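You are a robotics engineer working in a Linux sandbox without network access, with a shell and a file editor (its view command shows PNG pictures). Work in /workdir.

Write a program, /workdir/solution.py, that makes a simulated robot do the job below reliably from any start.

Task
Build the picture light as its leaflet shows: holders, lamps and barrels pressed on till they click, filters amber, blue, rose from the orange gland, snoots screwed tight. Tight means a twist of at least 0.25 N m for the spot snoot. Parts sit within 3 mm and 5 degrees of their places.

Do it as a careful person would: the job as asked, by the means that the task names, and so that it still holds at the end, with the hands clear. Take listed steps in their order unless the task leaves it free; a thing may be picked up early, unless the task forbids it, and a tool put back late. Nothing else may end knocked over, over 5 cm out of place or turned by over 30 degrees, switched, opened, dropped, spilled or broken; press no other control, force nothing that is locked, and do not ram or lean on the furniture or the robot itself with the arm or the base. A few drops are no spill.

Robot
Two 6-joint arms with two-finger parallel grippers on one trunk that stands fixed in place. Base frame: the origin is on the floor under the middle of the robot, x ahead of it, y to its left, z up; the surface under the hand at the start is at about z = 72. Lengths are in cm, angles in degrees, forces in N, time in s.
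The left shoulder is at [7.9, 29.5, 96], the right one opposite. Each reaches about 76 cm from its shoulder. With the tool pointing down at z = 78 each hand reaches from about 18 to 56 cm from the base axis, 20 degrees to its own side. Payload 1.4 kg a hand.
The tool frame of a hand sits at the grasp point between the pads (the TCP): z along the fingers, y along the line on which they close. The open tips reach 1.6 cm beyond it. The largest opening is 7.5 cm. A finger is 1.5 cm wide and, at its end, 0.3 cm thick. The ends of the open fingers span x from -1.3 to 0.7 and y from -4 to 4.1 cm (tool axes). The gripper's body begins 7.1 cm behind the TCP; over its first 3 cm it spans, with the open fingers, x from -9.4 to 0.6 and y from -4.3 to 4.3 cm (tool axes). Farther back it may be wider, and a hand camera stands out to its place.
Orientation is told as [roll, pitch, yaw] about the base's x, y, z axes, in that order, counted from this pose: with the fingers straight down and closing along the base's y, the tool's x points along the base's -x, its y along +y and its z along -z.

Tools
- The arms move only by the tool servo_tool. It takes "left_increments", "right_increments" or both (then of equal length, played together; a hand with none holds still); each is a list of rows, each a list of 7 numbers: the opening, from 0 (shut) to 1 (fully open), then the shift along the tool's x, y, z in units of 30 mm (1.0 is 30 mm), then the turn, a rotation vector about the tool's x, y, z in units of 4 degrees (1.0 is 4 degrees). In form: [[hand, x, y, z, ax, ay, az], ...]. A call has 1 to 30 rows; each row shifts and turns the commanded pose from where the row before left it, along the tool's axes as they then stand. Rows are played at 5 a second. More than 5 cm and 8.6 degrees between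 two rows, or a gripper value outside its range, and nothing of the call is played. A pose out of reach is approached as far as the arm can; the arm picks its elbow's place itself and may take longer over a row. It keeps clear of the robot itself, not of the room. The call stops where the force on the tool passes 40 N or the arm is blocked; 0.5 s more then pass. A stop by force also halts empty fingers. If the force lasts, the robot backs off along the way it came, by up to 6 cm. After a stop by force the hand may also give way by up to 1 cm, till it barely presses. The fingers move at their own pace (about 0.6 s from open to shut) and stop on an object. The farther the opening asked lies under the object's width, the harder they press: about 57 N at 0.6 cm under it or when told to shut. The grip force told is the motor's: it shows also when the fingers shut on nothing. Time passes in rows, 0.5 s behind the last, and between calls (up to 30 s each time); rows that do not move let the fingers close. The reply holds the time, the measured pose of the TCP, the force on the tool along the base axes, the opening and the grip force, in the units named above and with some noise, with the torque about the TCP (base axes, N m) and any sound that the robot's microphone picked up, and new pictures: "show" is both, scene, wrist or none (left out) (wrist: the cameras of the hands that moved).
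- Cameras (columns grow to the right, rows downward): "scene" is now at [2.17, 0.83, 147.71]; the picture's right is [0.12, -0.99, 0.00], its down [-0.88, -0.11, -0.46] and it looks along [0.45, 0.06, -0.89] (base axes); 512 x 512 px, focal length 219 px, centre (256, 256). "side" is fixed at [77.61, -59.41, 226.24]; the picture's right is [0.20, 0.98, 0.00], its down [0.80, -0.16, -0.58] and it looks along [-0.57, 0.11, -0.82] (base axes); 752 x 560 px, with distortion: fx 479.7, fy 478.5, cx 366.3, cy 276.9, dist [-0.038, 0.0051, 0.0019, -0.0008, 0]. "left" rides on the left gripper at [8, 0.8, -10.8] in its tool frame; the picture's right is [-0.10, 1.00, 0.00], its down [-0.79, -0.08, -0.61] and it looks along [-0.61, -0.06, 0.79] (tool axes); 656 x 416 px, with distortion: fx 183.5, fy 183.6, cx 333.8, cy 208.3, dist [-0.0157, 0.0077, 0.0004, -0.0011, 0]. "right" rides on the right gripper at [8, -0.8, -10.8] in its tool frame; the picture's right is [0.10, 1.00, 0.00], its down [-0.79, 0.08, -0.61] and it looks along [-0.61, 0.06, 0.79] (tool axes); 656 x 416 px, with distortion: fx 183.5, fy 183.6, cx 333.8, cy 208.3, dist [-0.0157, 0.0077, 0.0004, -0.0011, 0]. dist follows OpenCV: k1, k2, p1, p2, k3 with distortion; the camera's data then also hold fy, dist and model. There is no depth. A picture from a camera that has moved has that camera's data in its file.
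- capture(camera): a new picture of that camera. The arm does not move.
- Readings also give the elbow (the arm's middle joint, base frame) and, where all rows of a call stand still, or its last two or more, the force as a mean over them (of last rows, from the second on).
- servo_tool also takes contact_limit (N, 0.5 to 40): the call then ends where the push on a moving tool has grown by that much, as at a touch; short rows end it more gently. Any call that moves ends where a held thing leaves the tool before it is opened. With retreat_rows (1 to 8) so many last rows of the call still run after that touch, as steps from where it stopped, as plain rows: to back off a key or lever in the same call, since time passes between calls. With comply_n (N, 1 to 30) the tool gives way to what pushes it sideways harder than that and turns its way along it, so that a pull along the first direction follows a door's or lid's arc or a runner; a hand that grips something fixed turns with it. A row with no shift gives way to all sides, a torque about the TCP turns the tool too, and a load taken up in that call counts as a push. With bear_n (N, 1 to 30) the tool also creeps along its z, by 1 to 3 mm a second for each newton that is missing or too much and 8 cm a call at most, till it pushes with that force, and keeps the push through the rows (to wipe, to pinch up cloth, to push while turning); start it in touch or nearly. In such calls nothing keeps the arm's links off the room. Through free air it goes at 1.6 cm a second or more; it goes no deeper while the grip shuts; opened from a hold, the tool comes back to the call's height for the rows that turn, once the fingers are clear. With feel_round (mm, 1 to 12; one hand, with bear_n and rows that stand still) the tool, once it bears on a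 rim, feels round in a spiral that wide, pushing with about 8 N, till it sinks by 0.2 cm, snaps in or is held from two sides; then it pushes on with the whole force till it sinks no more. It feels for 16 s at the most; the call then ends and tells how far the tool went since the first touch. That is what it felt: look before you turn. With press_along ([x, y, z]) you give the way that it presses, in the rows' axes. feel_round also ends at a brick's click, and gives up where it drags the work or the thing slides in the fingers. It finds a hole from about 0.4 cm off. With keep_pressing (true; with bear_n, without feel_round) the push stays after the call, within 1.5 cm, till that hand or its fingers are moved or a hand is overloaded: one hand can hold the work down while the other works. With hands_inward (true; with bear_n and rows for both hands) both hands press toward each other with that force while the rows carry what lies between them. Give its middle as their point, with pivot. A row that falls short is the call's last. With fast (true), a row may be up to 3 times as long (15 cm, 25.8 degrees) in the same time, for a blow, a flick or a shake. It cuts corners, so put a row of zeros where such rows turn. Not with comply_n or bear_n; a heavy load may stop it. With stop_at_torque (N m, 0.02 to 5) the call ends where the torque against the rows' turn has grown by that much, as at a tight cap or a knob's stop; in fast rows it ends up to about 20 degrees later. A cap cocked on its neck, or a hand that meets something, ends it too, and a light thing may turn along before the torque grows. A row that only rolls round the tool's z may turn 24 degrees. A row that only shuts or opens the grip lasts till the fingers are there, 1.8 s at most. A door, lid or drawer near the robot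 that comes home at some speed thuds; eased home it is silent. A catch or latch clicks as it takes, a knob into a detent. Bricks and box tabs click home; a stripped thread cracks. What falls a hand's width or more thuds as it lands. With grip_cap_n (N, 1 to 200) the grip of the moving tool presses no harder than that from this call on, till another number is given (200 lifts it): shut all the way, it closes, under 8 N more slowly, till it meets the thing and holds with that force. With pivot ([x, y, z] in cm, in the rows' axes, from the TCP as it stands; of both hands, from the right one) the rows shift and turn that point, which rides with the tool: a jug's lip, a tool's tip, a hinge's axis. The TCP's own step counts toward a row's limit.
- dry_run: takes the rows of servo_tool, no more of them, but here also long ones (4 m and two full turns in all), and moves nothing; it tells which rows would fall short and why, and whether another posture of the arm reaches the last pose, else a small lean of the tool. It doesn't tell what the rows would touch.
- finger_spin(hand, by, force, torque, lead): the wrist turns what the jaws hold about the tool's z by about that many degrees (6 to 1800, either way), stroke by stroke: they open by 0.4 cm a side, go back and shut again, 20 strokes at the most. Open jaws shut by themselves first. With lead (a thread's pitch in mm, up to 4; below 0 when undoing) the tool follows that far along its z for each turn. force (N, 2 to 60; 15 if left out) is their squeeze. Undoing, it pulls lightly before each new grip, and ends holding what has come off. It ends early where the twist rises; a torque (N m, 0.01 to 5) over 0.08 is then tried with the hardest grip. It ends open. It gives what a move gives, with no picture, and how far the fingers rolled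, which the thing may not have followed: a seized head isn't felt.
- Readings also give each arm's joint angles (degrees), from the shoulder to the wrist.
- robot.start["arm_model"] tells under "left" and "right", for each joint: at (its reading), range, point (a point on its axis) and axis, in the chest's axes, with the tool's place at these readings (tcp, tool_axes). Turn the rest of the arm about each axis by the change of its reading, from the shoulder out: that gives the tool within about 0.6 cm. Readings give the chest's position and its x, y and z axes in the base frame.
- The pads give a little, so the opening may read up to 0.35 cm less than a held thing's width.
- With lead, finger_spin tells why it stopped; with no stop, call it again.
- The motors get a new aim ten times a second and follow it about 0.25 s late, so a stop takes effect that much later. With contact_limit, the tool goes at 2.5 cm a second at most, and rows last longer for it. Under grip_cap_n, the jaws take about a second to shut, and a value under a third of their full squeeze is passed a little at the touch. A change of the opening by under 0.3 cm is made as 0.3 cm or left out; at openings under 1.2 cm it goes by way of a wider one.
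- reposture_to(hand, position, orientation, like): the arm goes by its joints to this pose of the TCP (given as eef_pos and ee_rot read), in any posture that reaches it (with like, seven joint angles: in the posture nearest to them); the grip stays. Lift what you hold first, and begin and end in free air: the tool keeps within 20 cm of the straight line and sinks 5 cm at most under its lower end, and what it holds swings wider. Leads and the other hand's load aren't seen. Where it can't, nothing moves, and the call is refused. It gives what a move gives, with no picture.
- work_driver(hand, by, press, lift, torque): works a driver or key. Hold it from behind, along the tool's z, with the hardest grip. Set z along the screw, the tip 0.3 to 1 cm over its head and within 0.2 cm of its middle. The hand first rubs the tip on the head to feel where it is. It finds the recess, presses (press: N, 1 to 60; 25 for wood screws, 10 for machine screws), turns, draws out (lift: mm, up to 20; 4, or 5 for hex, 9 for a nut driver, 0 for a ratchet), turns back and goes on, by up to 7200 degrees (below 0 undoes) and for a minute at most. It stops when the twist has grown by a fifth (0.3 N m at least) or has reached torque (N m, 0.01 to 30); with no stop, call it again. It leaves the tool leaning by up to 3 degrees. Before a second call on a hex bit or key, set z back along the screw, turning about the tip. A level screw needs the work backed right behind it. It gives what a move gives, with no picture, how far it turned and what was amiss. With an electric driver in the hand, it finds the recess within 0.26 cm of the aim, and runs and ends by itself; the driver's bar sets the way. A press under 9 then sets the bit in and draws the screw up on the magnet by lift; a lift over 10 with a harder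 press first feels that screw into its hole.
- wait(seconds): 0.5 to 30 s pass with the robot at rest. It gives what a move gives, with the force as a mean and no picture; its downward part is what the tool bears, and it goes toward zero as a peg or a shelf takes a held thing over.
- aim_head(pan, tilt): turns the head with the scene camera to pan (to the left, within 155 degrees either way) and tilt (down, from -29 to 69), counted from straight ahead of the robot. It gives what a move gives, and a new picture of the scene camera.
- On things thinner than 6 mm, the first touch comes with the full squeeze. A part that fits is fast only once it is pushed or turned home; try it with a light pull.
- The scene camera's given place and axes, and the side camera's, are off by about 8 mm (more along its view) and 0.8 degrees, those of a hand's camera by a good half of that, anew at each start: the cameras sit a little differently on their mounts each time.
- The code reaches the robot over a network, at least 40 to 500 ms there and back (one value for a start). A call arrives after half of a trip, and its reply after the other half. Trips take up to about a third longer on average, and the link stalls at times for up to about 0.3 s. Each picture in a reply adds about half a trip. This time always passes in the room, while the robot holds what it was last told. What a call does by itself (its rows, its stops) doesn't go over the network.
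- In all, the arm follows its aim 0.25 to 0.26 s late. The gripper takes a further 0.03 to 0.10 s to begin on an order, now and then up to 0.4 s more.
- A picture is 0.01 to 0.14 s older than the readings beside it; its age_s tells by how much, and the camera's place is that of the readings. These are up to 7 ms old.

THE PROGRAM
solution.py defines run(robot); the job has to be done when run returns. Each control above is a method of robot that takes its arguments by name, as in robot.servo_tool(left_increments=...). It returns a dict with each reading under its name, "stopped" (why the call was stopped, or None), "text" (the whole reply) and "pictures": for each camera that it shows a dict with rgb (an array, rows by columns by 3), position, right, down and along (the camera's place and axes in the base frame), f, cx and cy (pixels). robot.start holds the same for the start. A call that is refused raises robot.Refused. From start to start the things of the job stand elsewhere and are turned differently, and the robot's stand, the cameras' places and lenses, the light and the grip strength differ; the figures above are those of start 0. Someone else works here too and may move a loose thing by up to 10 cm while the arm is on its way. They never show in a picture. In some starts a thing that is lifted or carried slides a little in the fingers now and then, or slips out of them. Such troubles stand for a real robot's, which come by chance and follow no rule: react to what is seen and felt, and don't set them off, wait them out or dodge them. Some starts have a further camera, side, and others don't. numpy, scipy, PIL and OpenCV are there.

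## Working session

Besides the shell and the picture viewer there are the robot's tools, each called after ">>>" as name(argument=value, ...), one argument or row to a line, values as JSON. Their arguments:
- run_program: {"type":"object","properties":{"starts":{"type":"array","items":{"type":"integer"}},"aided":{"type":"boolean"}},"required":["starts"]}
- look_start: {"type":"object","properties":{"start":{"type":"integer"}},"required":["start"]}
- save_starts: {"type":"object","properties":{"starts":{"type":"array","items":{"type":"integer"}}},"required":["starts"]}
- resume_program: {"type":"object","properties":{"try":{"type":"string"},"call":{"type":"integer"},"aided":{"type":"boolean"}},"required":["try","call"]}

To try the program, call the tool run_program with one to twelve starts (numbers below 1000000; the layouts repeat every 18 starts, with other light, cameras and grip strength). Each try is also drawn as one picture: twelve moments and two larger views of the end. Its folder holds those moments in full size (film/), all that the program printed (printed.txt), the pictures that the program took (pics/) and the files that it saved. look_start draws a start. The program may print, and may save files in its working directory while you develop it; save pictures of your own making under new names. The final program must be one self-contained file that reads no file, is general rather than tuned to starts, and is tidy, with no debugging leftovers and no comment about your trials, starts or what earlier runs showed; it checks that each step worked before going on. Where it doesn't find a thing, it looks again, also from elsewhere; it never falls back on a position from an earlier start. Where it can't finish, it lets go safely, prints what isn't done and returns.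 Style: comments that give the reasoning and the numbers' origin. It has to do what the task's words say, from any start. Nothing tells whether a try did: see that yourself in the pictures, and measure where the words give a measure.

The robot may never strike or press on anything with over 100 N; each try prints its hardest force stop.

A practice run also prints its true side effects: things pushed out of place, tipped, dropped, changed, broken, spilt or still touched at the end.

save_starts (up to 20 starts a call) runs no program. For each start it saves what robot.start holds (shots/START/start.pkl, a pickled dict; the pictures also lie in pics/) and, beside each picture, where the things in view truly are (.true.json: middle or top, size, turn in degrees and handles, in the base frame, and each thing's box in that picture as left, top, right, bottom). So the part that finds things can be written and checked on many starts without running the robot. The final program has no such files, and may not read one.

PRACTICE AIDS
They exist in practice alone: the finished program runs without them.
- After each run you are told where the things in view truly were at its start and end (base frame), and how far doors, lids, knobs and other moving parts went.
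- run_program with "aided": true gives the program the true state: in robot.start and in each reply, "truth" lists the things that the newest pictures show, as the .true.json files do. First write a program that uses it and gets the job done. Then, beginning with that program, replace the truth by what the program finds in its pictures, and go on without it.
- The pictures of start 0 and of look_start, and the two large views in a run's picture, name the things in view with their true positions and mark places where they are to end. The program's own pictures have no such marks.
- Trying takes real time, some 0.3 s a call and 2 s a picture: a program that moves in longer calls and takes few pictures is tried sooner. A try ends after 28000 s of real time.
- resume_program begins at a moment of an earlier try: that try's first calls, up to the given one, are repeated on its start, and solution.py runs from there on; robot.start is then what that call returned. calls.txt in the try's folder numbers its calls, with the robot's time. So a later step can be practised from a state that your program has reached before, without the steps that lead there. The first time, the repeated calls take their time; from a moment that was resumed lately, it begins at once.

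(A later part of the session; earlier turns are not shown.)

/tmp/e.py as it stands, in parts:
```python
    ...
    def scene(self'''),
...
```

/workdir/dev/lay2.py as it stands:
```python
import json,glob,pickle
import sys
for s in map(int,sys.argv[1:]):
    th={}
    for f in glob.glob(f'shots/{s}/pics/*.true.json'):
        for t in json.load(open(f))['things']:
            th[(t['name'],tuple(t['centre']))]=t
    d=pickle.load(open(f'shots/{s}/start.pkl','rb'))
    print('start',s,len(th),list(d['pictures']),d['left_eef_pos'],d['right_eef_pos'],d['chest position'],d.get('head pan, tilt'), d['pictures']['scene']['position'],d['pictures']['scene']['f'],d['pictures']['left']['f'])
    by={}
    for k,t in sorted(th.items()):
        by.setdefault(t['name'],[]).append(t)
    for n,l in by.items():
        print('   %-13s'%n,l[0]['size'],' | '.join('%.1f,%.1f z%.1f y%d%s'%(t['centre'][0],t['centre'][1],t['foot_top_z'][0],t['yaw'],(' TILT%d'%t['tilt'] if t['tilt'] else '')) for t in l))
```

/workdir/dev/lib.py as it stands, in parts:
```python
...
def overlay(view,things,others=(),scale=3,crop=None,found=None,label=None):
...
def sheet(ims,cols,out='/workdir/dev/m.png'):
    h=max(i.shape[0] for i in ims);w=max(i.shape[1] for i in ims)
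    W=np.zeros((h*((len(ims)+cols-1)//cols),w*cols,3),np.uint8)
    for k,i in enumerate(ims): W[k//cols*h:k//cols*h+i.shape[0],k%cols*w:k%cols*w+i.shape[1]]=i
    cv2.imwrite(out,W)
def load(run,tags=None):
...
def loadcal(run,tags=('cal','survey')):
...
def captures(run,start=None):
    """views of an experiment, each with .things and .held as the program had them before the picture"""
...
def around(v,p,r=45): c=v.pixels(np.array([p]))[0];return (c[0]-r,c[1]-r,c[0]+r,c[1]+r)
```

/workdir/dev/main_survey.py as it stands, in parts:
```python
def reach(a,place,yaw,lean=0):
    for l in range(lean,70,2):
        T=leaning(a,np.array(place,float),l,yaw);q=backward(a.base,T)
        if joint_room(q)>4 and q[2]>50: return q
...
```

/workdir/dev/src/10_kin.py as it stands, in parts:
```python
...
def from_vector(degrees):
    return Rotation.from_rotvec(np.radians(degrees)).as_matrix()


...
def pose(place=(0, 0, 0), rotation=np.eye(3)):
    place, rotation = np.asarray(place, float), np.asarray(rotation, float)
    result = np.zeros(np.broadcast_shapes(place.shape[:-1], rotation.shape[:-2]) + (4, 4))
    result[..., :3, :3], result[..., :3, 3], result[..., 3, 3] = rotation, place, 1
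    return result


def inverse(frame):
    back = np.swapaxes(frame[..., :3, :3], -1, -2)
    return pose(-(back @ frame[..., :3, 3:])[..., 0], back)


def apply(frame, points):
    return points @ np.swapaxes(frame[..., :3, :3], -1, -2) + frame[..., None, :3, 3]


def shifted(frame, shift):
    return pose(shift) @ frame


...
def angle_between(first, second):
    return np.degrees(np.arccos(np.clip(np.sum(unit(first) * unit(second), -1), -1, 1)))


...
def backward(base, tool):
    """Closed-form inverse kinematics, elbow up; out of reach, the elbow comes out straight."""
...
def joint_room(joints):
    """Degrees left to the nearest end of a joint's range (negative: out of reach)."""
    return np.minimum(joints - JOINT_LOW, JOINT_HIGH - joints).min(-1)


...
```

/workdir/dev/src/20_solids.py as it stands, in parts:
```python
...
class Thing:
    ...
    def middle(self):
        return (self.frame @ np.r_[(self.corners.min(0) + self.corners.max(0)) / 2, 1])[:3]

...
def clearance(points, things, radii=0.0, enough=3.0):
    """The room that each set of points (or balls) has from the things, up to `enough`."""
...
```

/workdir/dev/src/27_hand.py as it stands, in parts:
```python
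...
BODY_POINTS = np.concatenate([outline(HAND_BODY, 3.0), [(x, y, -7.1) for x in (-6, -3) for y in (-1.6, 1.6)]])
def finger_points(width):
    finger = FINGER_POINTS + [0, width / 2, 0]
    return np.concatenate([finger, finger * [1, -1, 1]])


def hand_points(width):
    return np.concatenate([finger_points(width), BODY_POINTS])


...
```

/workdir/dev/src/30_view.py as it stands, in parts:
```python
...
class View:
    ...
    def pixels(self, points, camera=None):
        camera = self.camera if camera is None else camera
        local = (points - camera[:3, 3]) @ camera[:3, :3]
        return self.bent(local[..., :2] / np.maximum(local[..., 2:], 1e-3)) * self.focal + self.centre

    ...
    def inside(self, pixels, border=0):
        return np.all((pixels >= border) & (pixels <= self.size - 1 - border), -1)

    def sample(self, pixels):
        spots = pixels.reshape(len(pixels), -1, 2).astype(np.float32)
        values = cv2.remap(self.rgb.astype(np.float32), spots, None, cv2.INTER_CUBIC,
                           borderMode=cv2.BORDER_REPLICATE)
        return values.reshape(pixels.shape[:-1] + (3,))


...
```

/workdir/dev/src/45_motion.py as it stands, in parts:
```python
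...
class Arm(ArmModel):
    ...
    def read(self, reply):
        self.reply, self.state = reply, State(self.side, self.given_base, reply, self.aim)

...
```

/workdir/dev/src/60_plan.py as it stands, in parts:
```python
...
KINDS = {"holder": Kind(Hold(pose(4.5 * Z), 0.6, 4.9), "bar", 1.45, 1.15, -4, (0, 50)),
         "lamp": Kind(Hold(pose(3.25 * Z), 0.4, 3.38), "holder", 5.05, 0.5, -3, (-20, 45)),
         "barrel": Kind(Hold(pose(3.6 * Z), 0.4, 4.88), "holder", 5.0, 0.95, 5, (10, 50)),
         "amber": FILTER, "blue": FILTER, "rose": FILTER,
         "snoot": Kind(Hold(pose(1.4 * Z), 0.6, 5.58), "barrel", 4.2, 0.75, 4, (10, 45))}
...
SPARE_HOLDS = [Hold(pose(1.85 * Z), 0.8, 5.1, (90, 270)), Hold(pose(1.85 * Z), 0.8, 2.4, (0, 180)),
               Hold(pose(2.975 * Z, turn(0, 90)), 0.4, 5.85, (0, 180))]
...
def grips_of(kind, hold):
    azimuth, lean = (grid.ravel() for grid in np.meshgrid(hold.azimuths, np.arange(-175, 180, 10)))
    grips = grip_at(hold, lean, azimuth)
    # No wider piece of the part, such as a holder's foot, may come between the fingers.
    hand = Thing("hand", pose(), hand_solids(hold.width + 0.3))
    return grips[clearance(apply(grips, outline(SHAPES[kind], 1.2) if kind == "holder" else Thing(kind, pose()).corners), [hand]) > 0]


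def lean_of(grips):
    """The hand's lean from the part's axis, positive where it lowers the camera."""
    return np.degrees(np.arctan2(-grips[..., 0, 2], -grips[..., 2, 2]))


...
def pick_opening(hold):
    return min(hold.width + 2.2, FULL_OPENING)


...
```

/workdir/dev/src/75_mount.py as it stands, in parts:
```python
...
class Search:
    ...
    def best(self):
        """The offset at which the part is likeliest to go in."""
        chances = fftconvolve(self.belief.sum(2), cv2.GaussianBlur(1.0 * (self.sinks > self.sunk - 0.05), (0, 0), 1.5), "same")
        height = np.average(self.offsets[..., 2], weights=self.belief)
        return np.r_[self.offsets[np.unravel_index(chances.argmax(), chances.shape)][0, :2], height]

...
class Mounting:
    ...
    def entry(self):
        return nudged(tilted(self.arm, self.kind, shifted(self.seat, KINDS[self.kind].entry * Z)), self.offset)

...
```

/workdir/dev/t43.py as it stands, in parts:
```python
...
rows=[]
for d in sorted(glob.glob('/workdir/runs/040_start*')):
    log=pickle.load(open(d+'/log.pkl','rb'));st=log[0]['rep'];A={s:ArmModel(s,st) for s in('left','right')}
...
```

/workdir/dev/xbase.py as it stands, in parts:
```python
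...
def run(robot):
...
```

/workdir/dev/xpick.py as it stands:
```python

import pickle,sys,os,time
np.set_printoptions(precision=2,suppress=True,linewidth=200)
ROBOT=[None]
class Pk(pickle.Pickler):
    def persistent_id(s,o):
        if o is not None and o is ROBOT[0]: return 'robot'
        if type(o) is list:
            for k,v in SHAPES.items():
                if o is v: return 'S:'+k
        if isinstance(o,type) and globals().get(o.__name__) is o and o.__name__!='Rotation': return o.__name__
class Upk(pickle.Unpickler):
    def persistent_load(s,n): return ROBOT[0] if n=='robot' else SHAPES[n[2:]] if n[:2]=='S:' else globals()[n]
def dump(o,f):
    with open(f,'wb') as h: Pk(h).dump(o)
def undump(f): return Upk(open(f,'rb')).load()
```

View /workdir/dev/m.png

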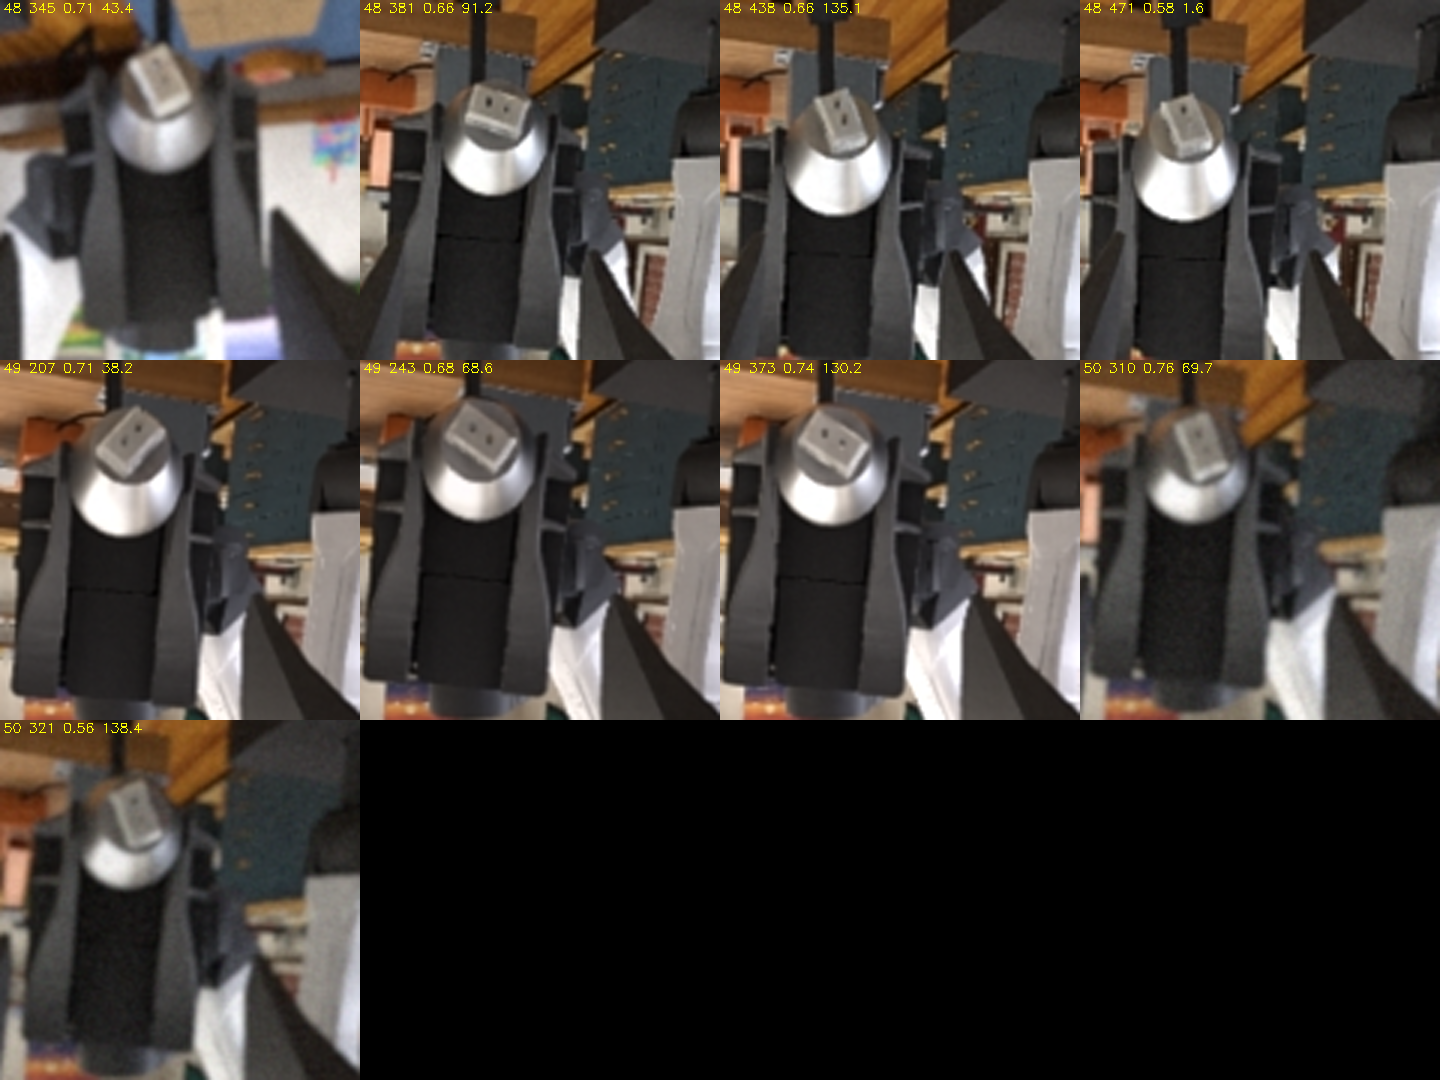

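```bash
cd /workdir; sed -i 's/v.things=\[Thing(k,f) for k,f in S\[.things.\]\]/v.things=[Thing(k,f) for k,f in S["things"] if k in SHAPES]/' dev/lib.py; python3 dev/lay2.py 16; grep -h "FETCH\|TROUBLE\|stop?\|lying" runs/040_start52/out.txt | cut -c1-150 | head -16;  OMP_NUM_THREADS=1 python3 - <<'E'
exec(open('/workdir/dev/lib.py').read())
ims=[]
for run,calls in(('040_start47',(267,271)),('040_start51',(268,272)),('040_start52',(200,208))):
    V=captures(run)
    for c in calls:
        v=min(V,key=lambda v:abs(v.i-c));ims.append(overlay(v,[t for t in v.things if t.kind in KINDS or t.kind=='bar'],v.things,scale=2,crop=(170,60,490,280),label=run[-2:]+' '+str(v.i)))
sheet(ims,2)
E
```

```text
start 16 16 ['scene', 'right', 'left', 'side'] [31.58, 10.31, 95.58] [33.36, -21.01, 95.46] [-0.0, 0.0, 95.99] None [ -1.95 119.08 158.55] 408.5 183.5
   amber filter  [4.7, 4.7, 1.4] 28.6,1.8 z73.2 y-167
   blue filter   [4.7, 4.7, 1.4] 26.0,-9.6 z73.2 y64
   ceiling bar   [34.8, 6.8, 2.6] 40.7,6.0 z73.2 y-92
   lamp holder   [5.2, 5.0, 6.0] 27.7,-29.0 z73.3 y-92 | 51.5,-7.5 z73.2 y46 | 54.7,-38.3 z70.5 y149 TILT68
   rose filter   [4.7, 4.7, 1.4] 49.9,1.4 z73.2 y-96
   spot barrel   [5.0, 5.0, 5.0] 30.3,-20.5 z73.2 y-17 | 37.4,-20.3 z73.2 y-92 | 46.8,-16.3 z73.2 y-146
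   spot lamp     [3.5, 3.5, 3.5] 30.6,22.8 z73.2 y-72 | 31.4,13.9 z73.2 y-155 | 46.3,35.5 z73.2 y-117
   spot snoot    [5.7, 5.7, 3.6] 26.8,38.8 z73.2 y-157 | 40.2,46.0 z71.5 y-32 TILT24 | 49.2,12.2 z73.2 y-20
[91 145s] lying? [ 55.   -37.56  72.  ] 0.84 holder 0.83 ('holder', 67)
[102 169s] lying? [39.41 46.49 72.  ] 0.76 snoot 0.84 ('snoot', 23)
[111 191s] lying? [49.64  2.01 73.2 ] 0.56 rose 0.61 ('rose', 0)
[111 191s] FETCH holder [ 27.83 -28.48  76.2 ] tilt 1 slot 2 right cost 0.2 lean 5.0 width 4.9
[145 266s] FETCH holder [51.43 -6.82 75.99] tilt 0 slot 1 right cost 0.3 lean 15.0 width 4.9
[175 319s] TROUBLE stopped in row 5 (right hand): the arm was blocked; the commanded pose is now the measured one
[176 323s] stop? 5.9 4.1 [27.41  8.92 73.2 ] 0
[195 368s] FETCH holder [ 54.9  -37.5   73.64] tilt 67 slot 0 left cost inf lean -175.0 width 4.9
[195 368s] TROUBLE no hand can get at the holder
[214 442s] lying? [ 54.88 -37.5   72.  ] 0.82 holder 0.82 ('holder', 67)
[214 442s] FETCH holder [ 54.87 -37.55  73.68] tilt 67 slot 0 left cost inf lean -175.0 width 4.9
[214 442s] TROUBLE no hand can get at the holder
[232 510s] lying? [ 54.89 -37.5   72.  ] 0.82 holder 0.82 ('holder', 67)
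[232 510s] FETCH holder [ 54.88 -37.55  73.67] tilt 67 slot 0 left cost inf lean -175.0 width 4.9
[232 510s] TROUBLE no hand can get at the holder
[250 578s] lying? [ 54.9 -37.5  72. ] 0.81 holder 0.82 ('holder', 67)
```

View /workdir/dev/m.png

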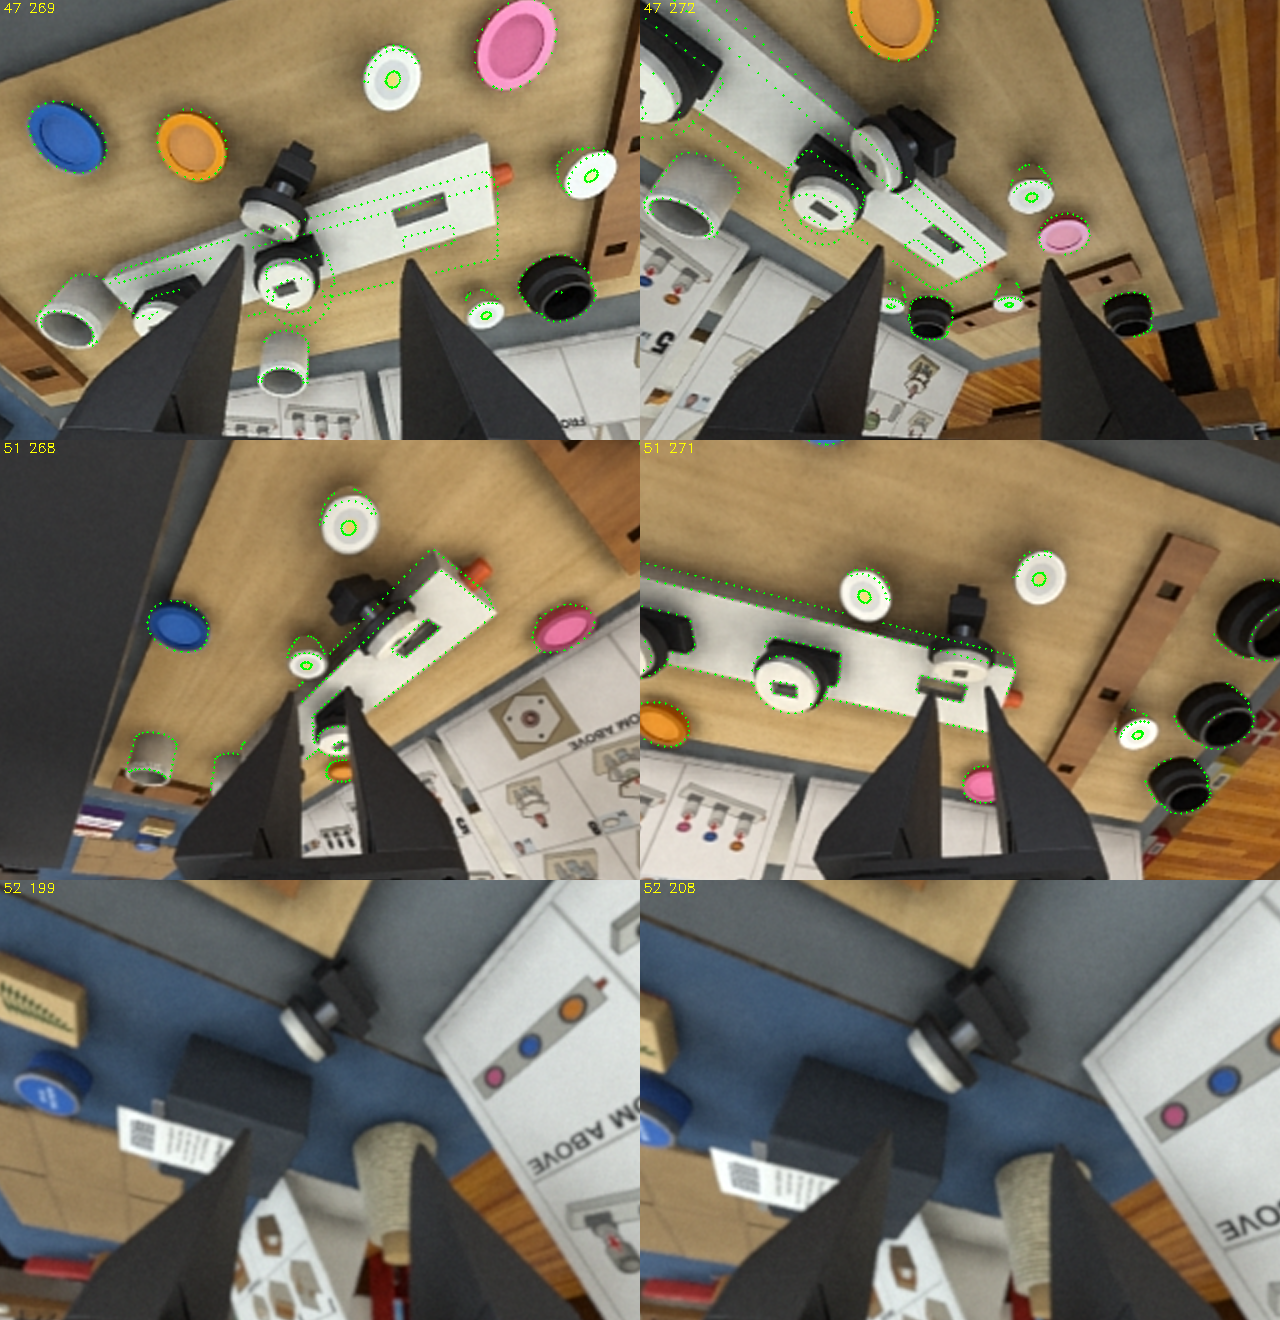

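```bash
cd /workdir; cat dev/t35.py; cat > dev/t44.py <<'E'
exec(open('/workdir/dev/lib.py').read())
def ck(run,name):
    n,B,st=undump(f'/workdir/runs/{run}/{name}.ck');return B
B=ck(sys.argv[1],'n2');p=[p for p in B.loose if p.kind=='holder'][0];arm=B.arms[1]
print(p.middle,p.frame[:3,:3].round(2),'in board',apply(inverse(B.board.frame),p.middle[None]),[(t.kind,apply(inverse(B.board.frame),t.middle[None]).round(1)) for t in B.neighbours])
for hold in [KINDS['holder'].hold,*SPARE_HOLDS]:
    G=grips_of('holder',hold);T=p.frame@inverse(G);ok=(np.abs(T[:,2,1])<.4)&(T[:,2,2]<-.45);T=T[ok];G=G[ok]
    poses=np.stack([shifted(T,u*Z) for u in(0,1.5,7)],1);J=backward(arm.base,poses);reach=joint_room(J).min(1);k=reach>0
    print('hold',hold.width,len(T),'reachable',k.sum())
    for t,g,ps,r in list(zip(T[k],G[k],poses[k],reach[k]))[:14]:
        f=apply(ps,finger_points(pick_opening(hold)));b=apply(ps,BODY_POINTS)
        o=[(th.kind,round(clearance(f,[th]).min(),1),round(clearance(b,[th]).min(),1)) for th in [*B.scene(p),*B.around]]
        print(' lean',lean_of(g).round(),'tilt',angle_between(t[:3,2],-Z).round(),'slant',t[2,1].round(2),'reach',r.round(),[x for x in o if min(x[1:])<1])
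E
OMP_NUM_THREADS=1 python3 dev/t44.py 040_start52
```

```text
exec(open('/workdir/dev/off.py').read())
import time
for n in map(int,sys.argv[1:]):
    ROBOT[0]=Dummy(0);_,B,order=undump('/workdir/runs/033_start%d/found.ck'%n);o=[];t0=time.time()
    for kind in ('holder','lamp'):
        for p in [p for p in B.loose if p.kind==kind]:
            if kind=='lamp' and p.middle[1]<-30: continue
            cs=[Plan(B,p,s).first_grasp()[0] for s in range(3)]
            if min(cs)>5:
                t1=time.time();pl=Plan(B,p,int(np.argmin(cs)) if min(cs)<99 else 2*(kind=='holder'));pl.allow_stops();c,a,h,g=pl.first_grasp()
                o.append('%s(%.0f,%.0f t%.0f) %.0f>%.0f %s%.0f w%.1f %.0fs'%(kind[:3],*p.middle[:2],angle_between(p.frame[:3,2],Z),min(cs),c,a.side[0],lean_of(g),h.width,time.time()-t1))
        for s in range(3): B.stations[s][kind]=Thing(kind,seat_of(B,kind,s))
        B.loose=[p for p in B.loose if p.kind!=kind]
    print(n%18,' | '.join(o),'T%.0f'%(time.time()-t0),flush=True)
[ 54.9  -37.5   73.64] [[ 0.86  0.21 -0.47]
 [-0.52  0.32 -0.79]
 [-0.01  0.92  0.38]] in board [[42.9  17.35  0.44]] [('feeder', array([[56.5, 12.3,  2.5]])), ('stamp', array([[52.7, -1.9,  0. ]])), ('pastels', array([[ 52.9, -13.1,  -0.1]]))]
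hold 4.9 110 reachable 72
 lean -95.0 tilt 33.0 slant -0.3 reach 22.0 [('table', np.float64(-0.1), np.float64(3.0)), ('board', np.float64(-0.0), np.float64(1.9)), ('leaflets', np.float64(-2.9), np.float64(-3.0))]
 lean -85.0 tilt 20.0 slant -0.15 reach 11.0 [('table', np.float64(0.5), np.float64(3.0)), ('board', np.float64(0.7), np.float64(3.0)), ('leaflets', np.float64(-2.8), np.float64(-2.7))]
 lean -85.0 tilt 25.0 slant -0.3 reach 34.0 [('table', np.float64(-0.0), np.float64(3.0)), ('board', np.float64(0.2), np.float64(2.8)), ('leaflets', np.float64(-1.4), np.float64(-1.4))]
 lean -75.0 tilt 11.0 slant -0.15 reach 24.0 [('table', np.float64(0.6), np.float64(3.0)), ('leaflets', np.float64(-1.6), np.float64(-1.2))]
 lean -75.0 tilt 20.0 slant -0.3 reach 43.0 [('table', np.float64(0.0), np.float64(3.0)), ('board', np.float64(0.4), np.float64(3.0)), ('leaflets', np.float64(-1.2), np.float64(0.3))]
 lean -65.0 tilt 3.0 slant 0.01 reach 9.0 [('leaflets', np.float64(-1.8), np.float64(-1.4))]
 lean -65.0 tilt 9.0 slant -0.15 reach 31.0 [('table', np.float64(0.6), np.float64(3.0)), ('leaflets', np.float64(-1.4), np.float64(0.3))]
 lean -65.0 tilt 18.0 slant -0.3 reach 40.0 [('table', np.float64(0.1), np.float64(3.0)), ('board', np.float64(0.8), np.float64(3.0)), ('leaflets', np.float64(-1.1), np.float64(1.9))]
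 lean -55.0 tilt 13.0 slant 0.01 reach 20.0 [('leaflets', np.float64(-1.4), np.float64(-0.0))]
 lean -55.0 tilt 15.0 slant -0.15 reach 37.0 [('table', np.float64(0.5), np.float64(3.0)), ('leaflets', np.float64(-1.3), np.float64(1.7))]
 lean -55.0 tilt 21.0 slant -0.3 reach 36.0 [('table', np.float64(-0.1), np.float64(3.0)), ('leaflets', np.float64(-1.1), np.float64(3.0))]
 lean -45.0 tilt 24.0 slant 0.17 reach 5.0 [('table', np.float64(0.3), np.float64(3.0)), ('feeder', np.float64(0.5), np.float64(0.0)), ('leaflets', np.float64(-1.1), np.float64(-0.5))]
 lean -45.0 tilt 23.0 slant 0.01 reach 26.0 [('table', np.float64(0.9), np.float64(3.0)), ('feeder', np.float64(1.1), np.float64(0.3)), ('leaflets', np.float64(-1.2), np.float64(1.3))]
 lean -45.0 tilt 24.0 slant -0.15 reach 37.0 [('table', np.float64(0.4), np.float64(3.0)), ('feeder', np.float64(1.8), np.float64(0.1)), ('leaflets', np.float64(-1.1), np.float64(3.0))]
hold 5.1 26 reachable 15
 lean -65.0 tilt 3.0 slant 0.01 reach 1.0 [('table', np.float64(0.3), np.float64(3.0)), ('board', np.float64(-0.4), np.float64(3.0)), ('leaflets', np.float64(-3.3), np.float64(-2.8))]
 lean -55.0 tilt 13.0 slant 0.01 reach 15.0 [('table', np.float64(0.2), np.float64(3.0)), ('board', np.float64(-0.5), np.float64(3.0)), ('leaflets', np.float64(-3.0), np.float64(-1.5))]
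 lean -45.0 tilt 23.0 slant 0.01 reach 25.0 [('table', np.float64(0.0), np.float64(3.0)), ('board', np.float64(-0.4), np.float64(3.0)), ('feeder', np.float64(3.0), np.float64(-0.4)), ('leaflets', np.float64(-2.7), np.float64(-0.1))]
 lean -35.0 tilt 33.0 slant 0.01 reach 32.0 [('table', np.float64(-0.0), np.float64(3.0)), ('board', np.float64(-0.3), np.float64(3.0)), ('feeder', np.float64(2.4), np.float64(-2.9)), ('leaflets', np.float64(-2.4), np.float64(1.1))]
 lean -25.0 tilt 43.0 slant 0.01 reach 29.0 [('table', np.float64(-0.1), np.float64(2.0)), ('board', np.float64(-0.2), np.float64(3.0)), ('feeder', np.float64(1.6), np.float64(-3.5)), ('leaflets', np.float64(-2.4), np.float64(2.1))]
 lean -15.0 tilt 53.0 slant 0.01 reach 19.0 [('table', np.float64(-0.1), np.float64(-0.6)), ('board', np.float64(-0.3), np.float64(3.0)), ('feeder', np.float64(1.0), np.float64(-3.5)), ('leaflets', np.float64(-2.5), np.float64(2.4))]
 lean -5.0 tilt 63.0 slant 0.01 reach 9.0 [('table', np.float64(-0.1), np.float64(-3.2)), ('board', np.float64(-0.4), np.float64(3.0)), ('feeder', np.float64(0.6), np.float64(-3.6)), ('leaflets', np.float64(-2.3), np.float64(2.9))]
 lean 5.0 tilt 63.0 slant -0.01 reach 8.0 [('table', np.float64(-2.1), np.float64(-3.3)), ('board', np.float64(-0.2), np.float64(3.0)), ('feeder', np.float64(-2.5), np.float64(-3.5)), ('leaflets', np.float64(-2.4), np.float64(3.0))]
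 lean 15.0 tilt 53.0 slant -0.01 reach 15.0 [('table', np.float64(-0.2), np.float64(-1.3)), ('board', np.float64(-0.3), np.float64(3.0)), ('feeder', np.float64(-2.1), np.float64(-3.5)), ('leaflets', np.float64(-2.3), np.float64(3.0))]
 lean 25.0 tilt 43.0 slant -0.01 reach 14.0 [('table', np.float64(0.2), np.float64(0.8)), ('board', np.float64(-0.4), np.float64(3.0)), ('feeder', np.float64(-3.0), np.float64(-3.4)), ('leaflets', np.float64(-2.4), np.float64(2.5))]
 lean 35.0 tilt 33.0 slant -0.01 reach 12.0 [('table', np.float64(0.2), np.float64(2.9)), ('board', np.float64(-0.4), np.float64(3.0)), ('feeder', np.float64(-2.8), np.float64(-3.2)), ('leaflets', np.float64(-2.5), np.float64(1.8))]
 lean 45.0 tilt 23.0 slant -0.01 reach 10.0 [('table', np.float64(0.2), np.float64(3.0)), ('board', np.float64(-0.3), np.float64(3.0)), ('feeder', np.float64(-2.0), np.float64(-2.4)), ('leaflets', np.float64(-2.3), np.float64(1.5))]
 lean 55.0 tilt 13.0 slant -0.01 reach 7.0 [('table', np.float64(0.3), np.float64(3.0)), ('board', np.float64(-0.5), np.float64(3.0)), ('feeder', np.float64(-0.8), np.float64(-0.5)), ('leaflets', np.float64(-2.2), np.float64(1.1))]
 lean 65.0 tilt 3.0 slant -0.01 reach 4.0 [('table', np.float64(0.3), np.float64(3.0)), ('board', np.float64(-0.5), np.float64(3.0)), ('feeder', np.float64(0.2), np.float64(1.2)), ('leaflets', np.float64(-2.4), np.float64(0.3))]
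hold 2.4 0 reachable 0
hold 5.85 24 reachable 4
 lean -92.0 tilt 33.0 slant -0.38 reach 27.0 [('table', np.float64(-1.3), np.float64(3.0)), ('leaflets', np.float64(-2.5), np.float64(-2.4))]
 lean -82.0 tilt 40.0 slant -0.38 reach 36.0 [('table', np.float64(-1.4), np.float64(3.0)), ('leaflets', np.float64(-2.0), np.float64(-0.8))]
 lean -72.0 tilt 48.0 slant -0.38 reach 32.0 [('table', np.float64(-1.4), np.float64(1.0)), ('board', np.float64(1.0), np.float64(-0.5)), ('leaflets', np.float64(-1.8), np.float64(0.9))]
 lean -62.0 tilt 57.0 slant -0.38 reach 30.0 [('table', np.float64(-1.3), np.float64(-1.3)), ('board', np.float64(0.4), np.float64(-0.6)), ('leaflets', np.float64(-1.5), np.float64(2.4))]
```

```bash
cd /workdir; cat > dev/t45.py <<'E'
exec(open('/workdir/dev/lib.py').read())
ims=[]
for run in sorted(glob.glob('/workdir/runs/033_start*'))+sorted(glob.glob('/workdir/runs/040_start*')):
    log,C,V=loadcal(run,('survey',));s=4
    local=np.stack(np.meshgrid(np.arange(-56,66,1/s),np.arange(34,6,-1/s),[-1.2],indexing='xy'),-1)[:,:,0]
    P=apply(C.board.frame,local);best=np.full(P.shape[:2],1e9);im=np.zeros(P.shape,np.uint8)
    for v in V:
        px=v.pixels(P);d=np.linalg.norm(P-v.eye,axis=-1);ok=v.inside(px,2)&(px[...,1]<235)&(d<best)
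        im[ok]=np.clip(v.sample(px),0,255)[ok];best[ok]=d[ok]
    im=im[...,::-1].copy();f=lambda x,y:(int((x+56)*s),int((34-y)*s))
    cv2.polylines(im,[np.array([f(-46,34),f(-46,17.5),f(46,17.5),f(46,34)])],False,(0,0,255));cv2.putText(im,str(int(run[-2:])%18),(3,12),0,.5,(0,255,255));ims.append(im)
sheet(ims,3)
E
OMP_NUM_THREADS=1 python3 dev/t45.py
```

```text
(no output)
```

View /workdir/dev/m.png

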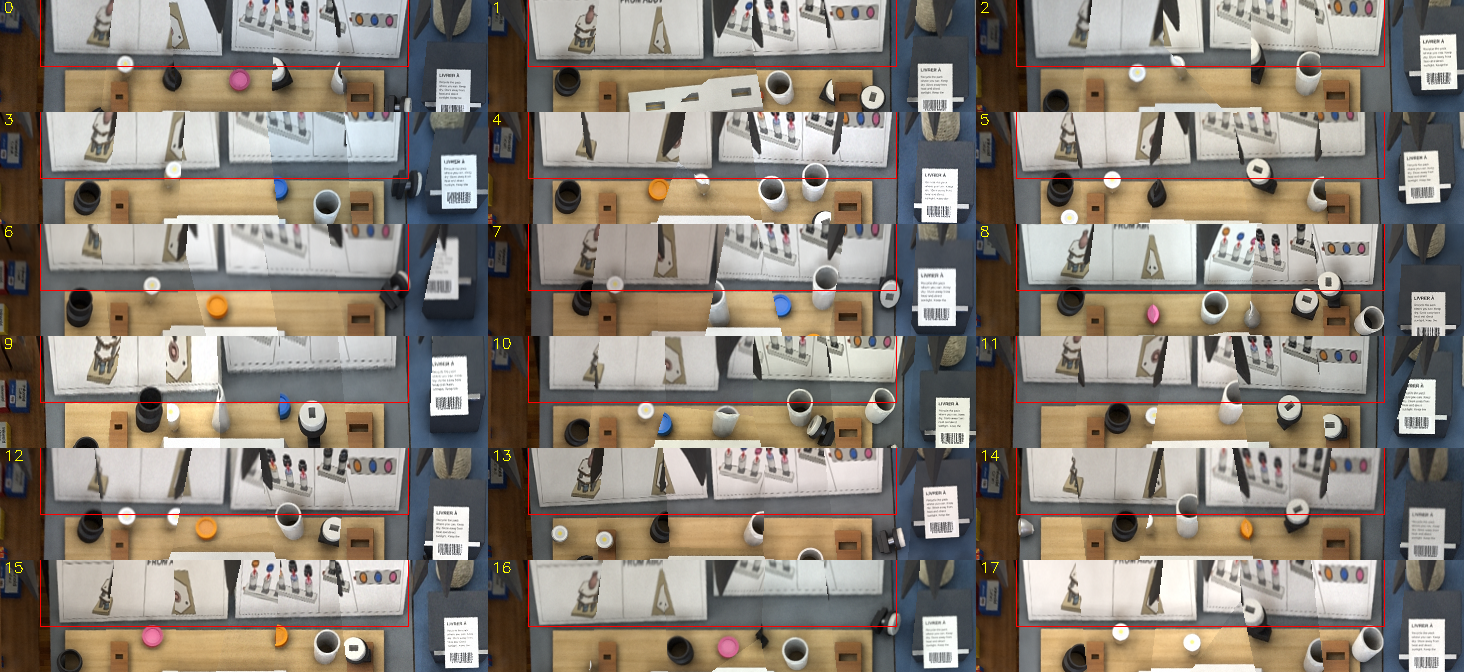

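```bash
cd /workdir; python3 dev/lay2.py 10 17 | grep "lamp \|bar"; grep -h "lying?" runs/040_start46/out.txt runs/040_start53/out.txt | head -24| cut -c1-120; cat > dev/t46.py <<'E'
exec(open('/workdir/dev/lib.py').read())
ims=[]
for run in ('040_start46','040_start53'):
    n,B,st=undump(f'/workdir/runs/{run}/found.ck');log=pickle.load(open(f'/workdir/runs/{run}/log.pkl','rb'))
    T={tuple(np.round(t['centre'])):t for e in log[:n] for t in e['rep'].get('truth',[]) if t['name']=='spot lamp'}
    c=[np.array(t['centre']) for t in T.values() if min(np.linalg.norm(p.middle-t['centre']) for p in B.loose)>2.5][0];print(c,apply(inverse(B.board.frame),c[None]))
    _,C,V=loadcal('/workdir/runs/'+run,('cal','survey','close'))
    V=[v for v in V if v.i<=n and v.inside(v.pixels(c[None]),5).all()];V.sort(key=lambda v:np.linalg.norm(v.eye-c))
    for v in V[:8]: ims.append(overlay(v,[],scale=3,crop=around(v,c,30),label='%d %s %.0f'%(v.i,v.entry['tag'],np.linalg.norm(v.eye-c))))
sheet(ims,8)
E
OMP_NUM_THREADS=1 python3 dev/t46.py
```

```text
   ceiling bar   [34.8, 6.8, 2.6] 39.5,7.9 z73.2 y-90
   lamp holder   [5.2, 5.0, 6.0] 25.0,-11.2 z73.2 y-117 | 41.1,-36.5 z70.5 y-153 TILT68 | 46.7,-19.9 z71.7 y-23 TILT68
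   spot barrel   [5.0, 5.0, 5.0] 47.8,4.8 z73.2 y-158 | 51.1,-14.8 z73.2 y175 | 52.2,-34.4 z71.9 y104 TILT20
   spot lamp     [3.5, 3.5, 3.5] 20.3,32.7 z72.0 y-180 TILT97 | 28.7,23.9 z73.2 y149 | 50.0,24.9 z73.2 y95
   ceiling bar   [34.8, 6.8, 2.6] 46.0,10.9 z73.2 y-90
   lamp holder   [5.2, 5.0, 6.0] 30.1,-34.7 z71.9 y-97 TILT92 | 40.2,-34.3 z71.9 y92 TILT92 | 57.9,-5.6 z73.2 y-108
   spot barrel   [5.0, 5.0, 5.0] 38.5,-12.4 z73.2 y-46 | 51.4,-18.1 z73.2 y-125 | 54.7,-31.5 z71.7 y22 TILT24
   spot lamp     [3.5, 3.5, 3.5] 30.2,45.9 z73.2 y-153 | 54.2,11.5 z73.2 y34 | 57.1,30.4 z73.2 y102
[91 144s] lying? [ 53.43 -33.34  72.  ] 0.87 barrel 0.88 ('barrel', 17)
[100 168s] lying? [ 47.61 -18.88  73.2 ] 0.87 holder 0.89 ('holder', 67)
[109 189s] lying? [ 42.37 -35.56  72.  ] 0.76 holder 0.64 ('holder', 67)
[120 209s] lying? [19.98 33.52 72.  ] 0.48 lamp 0.5 ('lamp', 179)
[175 319s] lying? [19.82 32.95 72.  ] 0.48 lamp 0.49 ('lamp', 68)
[91 138s] lying? [ 54.68 -30.86  72.  ] 0.87 barrel 0.87 ('barrel', 22)
[102 169s] lying? [56.14 30.97 73.2 ] 0.6 lamp 0.35 ('lamp', 0)
[113 213s] lying? [ 40.24 -33.91  72.  ] 0.83 holder 0.8 ('holder', 92)
[122 234s] lying? [ 30.17 -34.36  72.  ] 0.78 holder 0.78 ('holder', 92)
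[175 340s] lying? [56.14 30.97 73.2 ] 0.52 lamp 0.29 ('lamp', 0)
[20.3 32.7 73.9] [[-25.37 -16.86   0.7 ]]
[57.1 30.4 75. ] [[-19.83  14.08   1.8 ]]
```

View /workdir/dev/m.png

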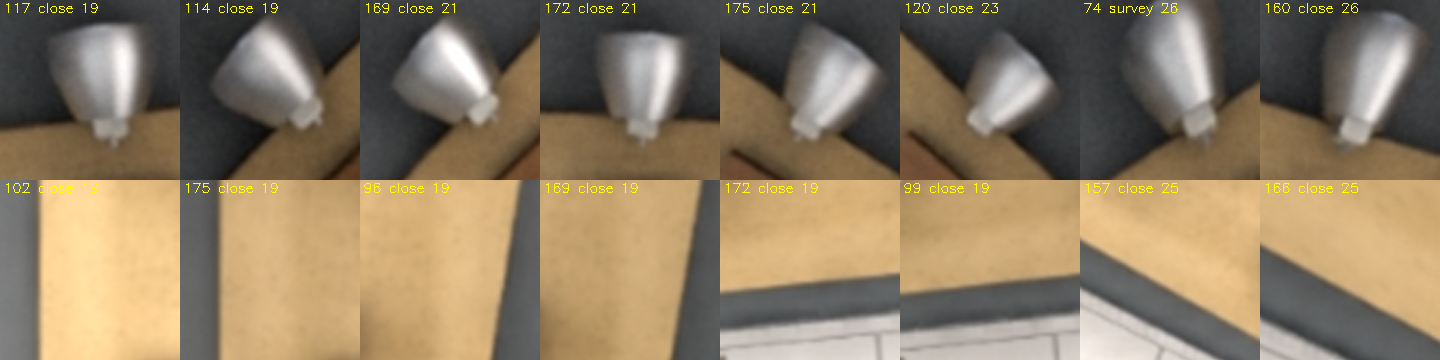

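```bash
cd /workdir; cat > dev/t47.py <<'E'
import pickle,glob,sys,numpy as np
for run in sorted(glob.glob('/workdir/runs/040_start*')+glob.glob('/workdir/runs/033_start*')+glob.glob('/workdir/runs/038_start*')):
    log=pickle.load(open(run+'/log.pkl','rb'));seen=[];held=False;out=[]
    for i,e in enumerate(log):
        r=e['rep']
        for t in r.get('truth',[]):
            if 'yaw' not in t: continue
            c=np.array(t['centre'])
            if c[2]>76.4: continue
            if not any(n==t['name'] and np.linalg.norm(c-p)<1.0 for n,p in seen):
                k=sum(n==t['name'] for n,p in seen);seen.append((t['name'],c))
                lim=3 if t['name'] in('lamp holder','spot lamp','spot barrel','spot snoot') else 1
                if k>=lim: out.append('%d:%s%s t%s'%(i,t['name'][-6:],t['centre'][:2],t.get('tilt')))
    print(run[-11:],' | '.join(out[:7]))
E
python3 dev/t47.py; tail -5 runs/040_start53/calls.txt
```

```text
033_start36 
033_start37 
033_start38 
033_start39 
033_start40 
033_start41 
033_start42 
033_start43 
033_start44 
038_start36 66:holder[26.5, -19.5] t68 | 84:holder[26.5, -1.2] t1
040_start45 117:filter[44.7, 16.3] t1 | 135:barrel[45.3, 2.6] t2 | 142:holder[50.6, -27.6] t82 | 210:holder[46.1, 10.5] t1 | 257:holder[50.1, -23.1] t91 | 292:holder[61.8, -23.3] t1 | 323:ng bar[51.8, 0.1] t6
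040_start46 213:holder[27.9, -14.5] t69 | 265:holder[30.9, -20.2] t69 | 296:ng bar[38.6, 7.6] t2 | 298:ng bar[36.3, 0.3] t11 | 298:filter[19.5, 3.7] t18 | 298:filter[27.3, -1.5] t0 | 304:ng bar[37.2, -8.5] t3
040_start47 186:ng bar[42.9, -2.6] t3 | 188:ng bar[41.9, -2.7] t0 | 192:holder[51.5, -27.2] t68 | 239:holder[34.2, -0.4] t2 | 524:holder[48.9, 34.7] t59 | 568:holder[29.8, 0.1] t93 | 588:holder[34.6, -23.1] t0
040_start48 265:holder[33.4, -12.1] t91 | 281:holder[34.8, 3.0] t92
040_start49 159:holder[29.6, -29.2] t68
040_start50 220:ng bar[43.9, 1.0] t5 | 222:ng bar[42.9, 0.3] t1 | 225:ng bar[42.1, 0.1] t5 | 246:ng bar[41.3, 0.1] t0 | 264:holder[47.5, -24.2] t66
040_start51 160:holder[36.9, -29.8] t94 | 178:holder[27.9, -29.4] t4 | 245:holder[27.3, 7.9] t2
040_start52 
040_start53 95:t lamp[52.9, 26.8] t180 | 219:ng bar[44.8, 9.8] t5 | 221:ng bar[39.0, 16.7] t2 | 221: snoot[34.1, 28.5] t0 | 229:ng bar[37.3, 15.6] t3 | 229:filter[31.9, 19.9] t0 | 229: snoot[32.0, 28.5] t0
318 692.8 s dry_run
319 692.9 s capture
320 696.0 s servo_tool
321 696.8 s reposture_to
322 697.6 s reposture_to
```

```bash
cd /workdir; cat > dev/t48.py <<'E'
exec(open('/workdir/dev/lib.py').read())
run=sys.argv[1];log=pickle.load(open(f'/workdir/runs/{run}/log.pkl','rb'));c=np.array(eval(sys.argv[2]));st=log[0]['rep']
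prev=None
for i in range(int(sys.argv[3]),int(sys.argv[4])):
    e=log[i];r=e['rep'];T=[(t['name'][-6:],t['centre'],t.get('tilt')) for t in r.get('truth',[]) if 'yaw' in t and np.hypot(*(np.array(t['centre'][:2])-c[:2]))<8]
    if e['fn']=='servo_tool':
        s='left' if 'left_increments' in e['kw'] else 'right';P=[e['aim'][s]]
        for row in e['kw'][s+'_increments'][::-1]: P.append(P[-1]@inverse(pose(np.array(row[1:4])*3,from_vector(np.array(row[4:])*4))))
        d=np.linalg.norm(apply(np.array(P),hand_points(7.5))-c,axis=-1).min()
        print(i,r['time_s'],s,r[s+'_eef_pos'],'nearest %.1f'%d,T if T!=prev else '');prev=T or prev
    elif T and T!=prev: print(i,e['fn'],T);prev=T
E
python3 dev/t48.py 040_start53 "[57.1,30.4,75]" 60 97 | cut -c1-200 | tail -12; python3 dev/lay2.py 9;  grep -n "FETCH\|TROUB\|MOUNT\|seen" runs/040_start45/out.txt | cut -c1-130| head -30
```

```text
64 74.9 left [37.4, 14.09, 88.02] nearest 25.2 
67 78.3 left [51.86, 11.9, 88.13] nearest 18.9 
70 82.2 left [53.72, 32.05, 88.42] nearest 11.7 
73 86.1 left [37.0, 31.19, 88.29] nearest 11.8 
76 90.2 left [37.01, 50.03, 88.21] nearest 21.7 
79 94.2 left [53.25, 49.38, 87.84] nearest 18.4 
82 127.3 left [25.71, 39.4, 105.21] nearest 18.4 
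84 131.0 right [55.78, -34.42, 82.71] nearest 57.3 
87 135.1 right [54.58, -30.76, 82.87] nearest 56.0 
90 138.5 right [54.77, -28.73, 82.94] nearest 50.6 
93 155.4 right [24.77, -38.87, 105.32] nearest 50.6 
95 160.9 left [56.82, 26.92, 82.78] nearest 6.9 [('t lamp', [52.9, 26.8, 75.0], 180)]
start 9 16 ['scene', 'right', 'left', 'side'] [34.5, 19.59, 95.5] [35.51, -16.91, 95.51] [0.0, 0.0, 96.0] None [ 93.9   -1.69 222.52] 373.3 183.5
   amber filter  [4.7, 4.7, 1.4] 39.5,-14.9 z73.2 y-96
   blue filter   [4.7, 4.7, 1.4] 65.9,-14.3 z73.2 y-70
   ceiling bar   [34.8, 6.8, 2.6] 54.6,1.8 z73.2 y-92
   lamp holder   [5.2, 5.0, 6.0] 38.3,-47.5 z72.0 y-92 TILT180 | 49.0,-20.1 z73.2 y-176 | 58.5,-21.6 z73.2 y-178
   rose filter   [4.7, 4.7, 1.4] 39.7,9.6 z73.2 y74
   spot barrel   [5.0, 5.0, 5.0] 39.7,-26.3 z73.2 y-97 | 43.6,-6.7 z73.2 y28 | 63.8,1.5 z73.2 y-52
   spot lamp     [3.5, 3.5, 3.5] 37.8,23.5 z73.2 y-18 | 44.0,23.6 z73.2 y-17 | 62.6,12.8 z73.2 y-164
   spot snoot    [5.7, 5.7, 3.6] 42.3,37.4 z73.2 y-132 | 56.6,36.6 z73.2 y124 | 64.8,19.9 z73.2 y-12
9:[102 195s] FETCH blue [ 66.07 -15.47  73.91] tilt 0 slot None right cost 4.9 lean 35.0 width 4.6
10:[108 214s] seen 1 0.63 [ 0.06 -0.02 -0.03] [-0.01  0.11  0.  ]
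17:[120 239s] seen 1 0.62 [-0.09  0.06 -0.03] [-0.1   0.05  0.  ]
18:[120 239s] FETCH barrel [64.27  0.43 75.71] tilt 0 slot None left cost 5.1 lean 45.0 width 4.88
19:[126 254s] seen 1 0.53 [ 0.07 -0.05 -0.03] [-0.    0.09 -0.  ]
26:[138 278s] seen 1 0.7 [ 0.45 -0.25  0.13] [0.18 0.31 0.  ]
27:[138 278s] FETCH holder [ 49.15 -21.01  76.12] tilt 0 slot 2 right cost 0.8 lean 25.0 width 4.9
28:[144 294s] seen 1 0.05 [ 0.03  0.18 -0.  ] [-0.    0.02 -2.74]
29:[153 311s] seen 3 0.02 [-0.1  0.1  0. ] [-0.   -0.    0.35]
30:[153 311s] TROUBLE the holder is not where it was
35:[172 378s] FETCH holder [ 58.53 -22.63  76.15] tilt 0 slot 2 right cost 0.8 lean 25.0 width 4.9
36:[176 398s] seen 1 0.78 [ 0.02 -0.   -0.05] [0.   0.03 0.84]
40:[180 408s] MOUNT holder 2 cost 0.3 spin 180
53:[197 442s] FETCH holder [ 51.38 -29.02  75.42] tilt 84 slot 0 right cost 9.4 lean 55.0 width 4.9
54:[201 459s] seen 1 0.73 [ 0.06 -0.04 -0.03] [ 0.02 -0.04  0.13]
61:[213 486s] seen 1 0.7 [ 0.05  0.27 -0.04] [ 0.28 -0.01 -0.24]
62:[213 486s] FETCH holder [46.71  9.66 76.13] tilt 0 slot 0 left cost 0.9 lean 25.0 width 4.9
63:[219 499s] seen 1 0.74 [ 0.01 -0.03 -0.03] [ 0.01 -0.13  0.24]
69:[225 518s] MOUNT holder 0 cost 0.2 spin 180
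82:[242 550s] FETCH holder [ 38.17 -48.21  74.82] tilt 179 slot 1 right cost 19.1 lean 145.0 width 2.4
83:[248 571s] seen 1 0.46 [ 0.13  0.2  -0.01] [0.02 0.01 1.04]
90:[260 598s] seen 1 0.73 [ 0.35  0.1  -0.08] [ 0.01  0.04 -1.06]
91:[260 598s] FETCH holder [ 50.32 -23.87  75.7 ] tilt 92 slot 1 right cost 12.5 lean 95.0 width 4.9
92:[264 613s] seen 1 0.79 [-0.08 -0.15 -0.03] [ 0.03 -0.02  1.12]
101:[278 648s] seen 1 0.8 [ 0.05  0.01 -0.04] [ 0.03  0.01 -0.24]
102:[278 648s] FETCH holder [ 49.7  -23.77  75.74] tilt 92 slot 1 right cost 9.1 lean 55.0 width 4.9
103:[282 664s] seen 1 0.74 [ 0.08 -0.   -0.01] [ 0.06  0.03 -0.96]
110:[295 692s] seen 1 0.66 [-0.03  0.06 -0.04] [ 0.09  0.01 -0.72]
111:[295 692s] FETCH holder [ 61.69 -24.39  76.14] tilt 0 slot 1 right cost 1.6 lean 35.0 width 4.9
112:[299 696s] seen 1 0.8 [ 0.22 -0.02 -0.07] [-0.07 -0.01  0.35]
```

```bash
cd /workdir; python3 dev/t48.py 040_start45 "[49.0,-21,77]" 100 145 | cut -c1-220 | awk '$0!~/nearest [2-9][0-9]/ || /holder/'; python3 dev/t48.py 038_start36 "[26.5,-19.5,75]" 1 70 | cut -c1-200 | grep holder | head -5; grep -n "lamp" runs/040_start53/printed.txt | head -3; ls runs/040_start53/pics | wc -l
```

```text
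100 dry_run [('holder', [49.0, -20.1, 76.2], 0)]
106 214.0 right [64.65, -14.37, 81.1] nearest 7.6 
109 219.4 right [65.06, -14.86, 75.41] nearest 3.5 
110 221.2 right [65.15, -14.85, 75.41] nearest 3.5 
111 223.3 right [64.78, -14.69, 78.67] nearest 3.5 
114 229.9 right [43.5, 15.29, 78.87] nearest 7.1 
122 248.2 right [24.92, -38.09, 105.21] nearest 17.2 
142 294.5 right [48.67, -20.53, 83.96] nearest 6.3 [('holder', [50.6, -27.6, 75.5], 82)]
143 dry_run [('holder', [51.3, -28.1, 75.6], 84)]
1 dry_run [('holder', [22.2, -23.4, 76.2], 0)]
34 257.9 right [21.66, -23.68, 78.32] nearest 3.2 [('holder', [22.2, -23.6, 76.2], 0)]
35 259.7 right [21.66, -23.73, 82.35] nearest 3.2 [('holder', [22.2, -23.6, 80.2], 0)]
63 319.2 right [26.52, -21.56, 80.58] nearest 5.4 [('holder', [26.2, -19.9, 79.1], 70)]
66 322.4 right [26.92, -21.15, 76.68] nearest 3.4 [('holder', [26.5, -19.5, 75.1], 68)]
168
```

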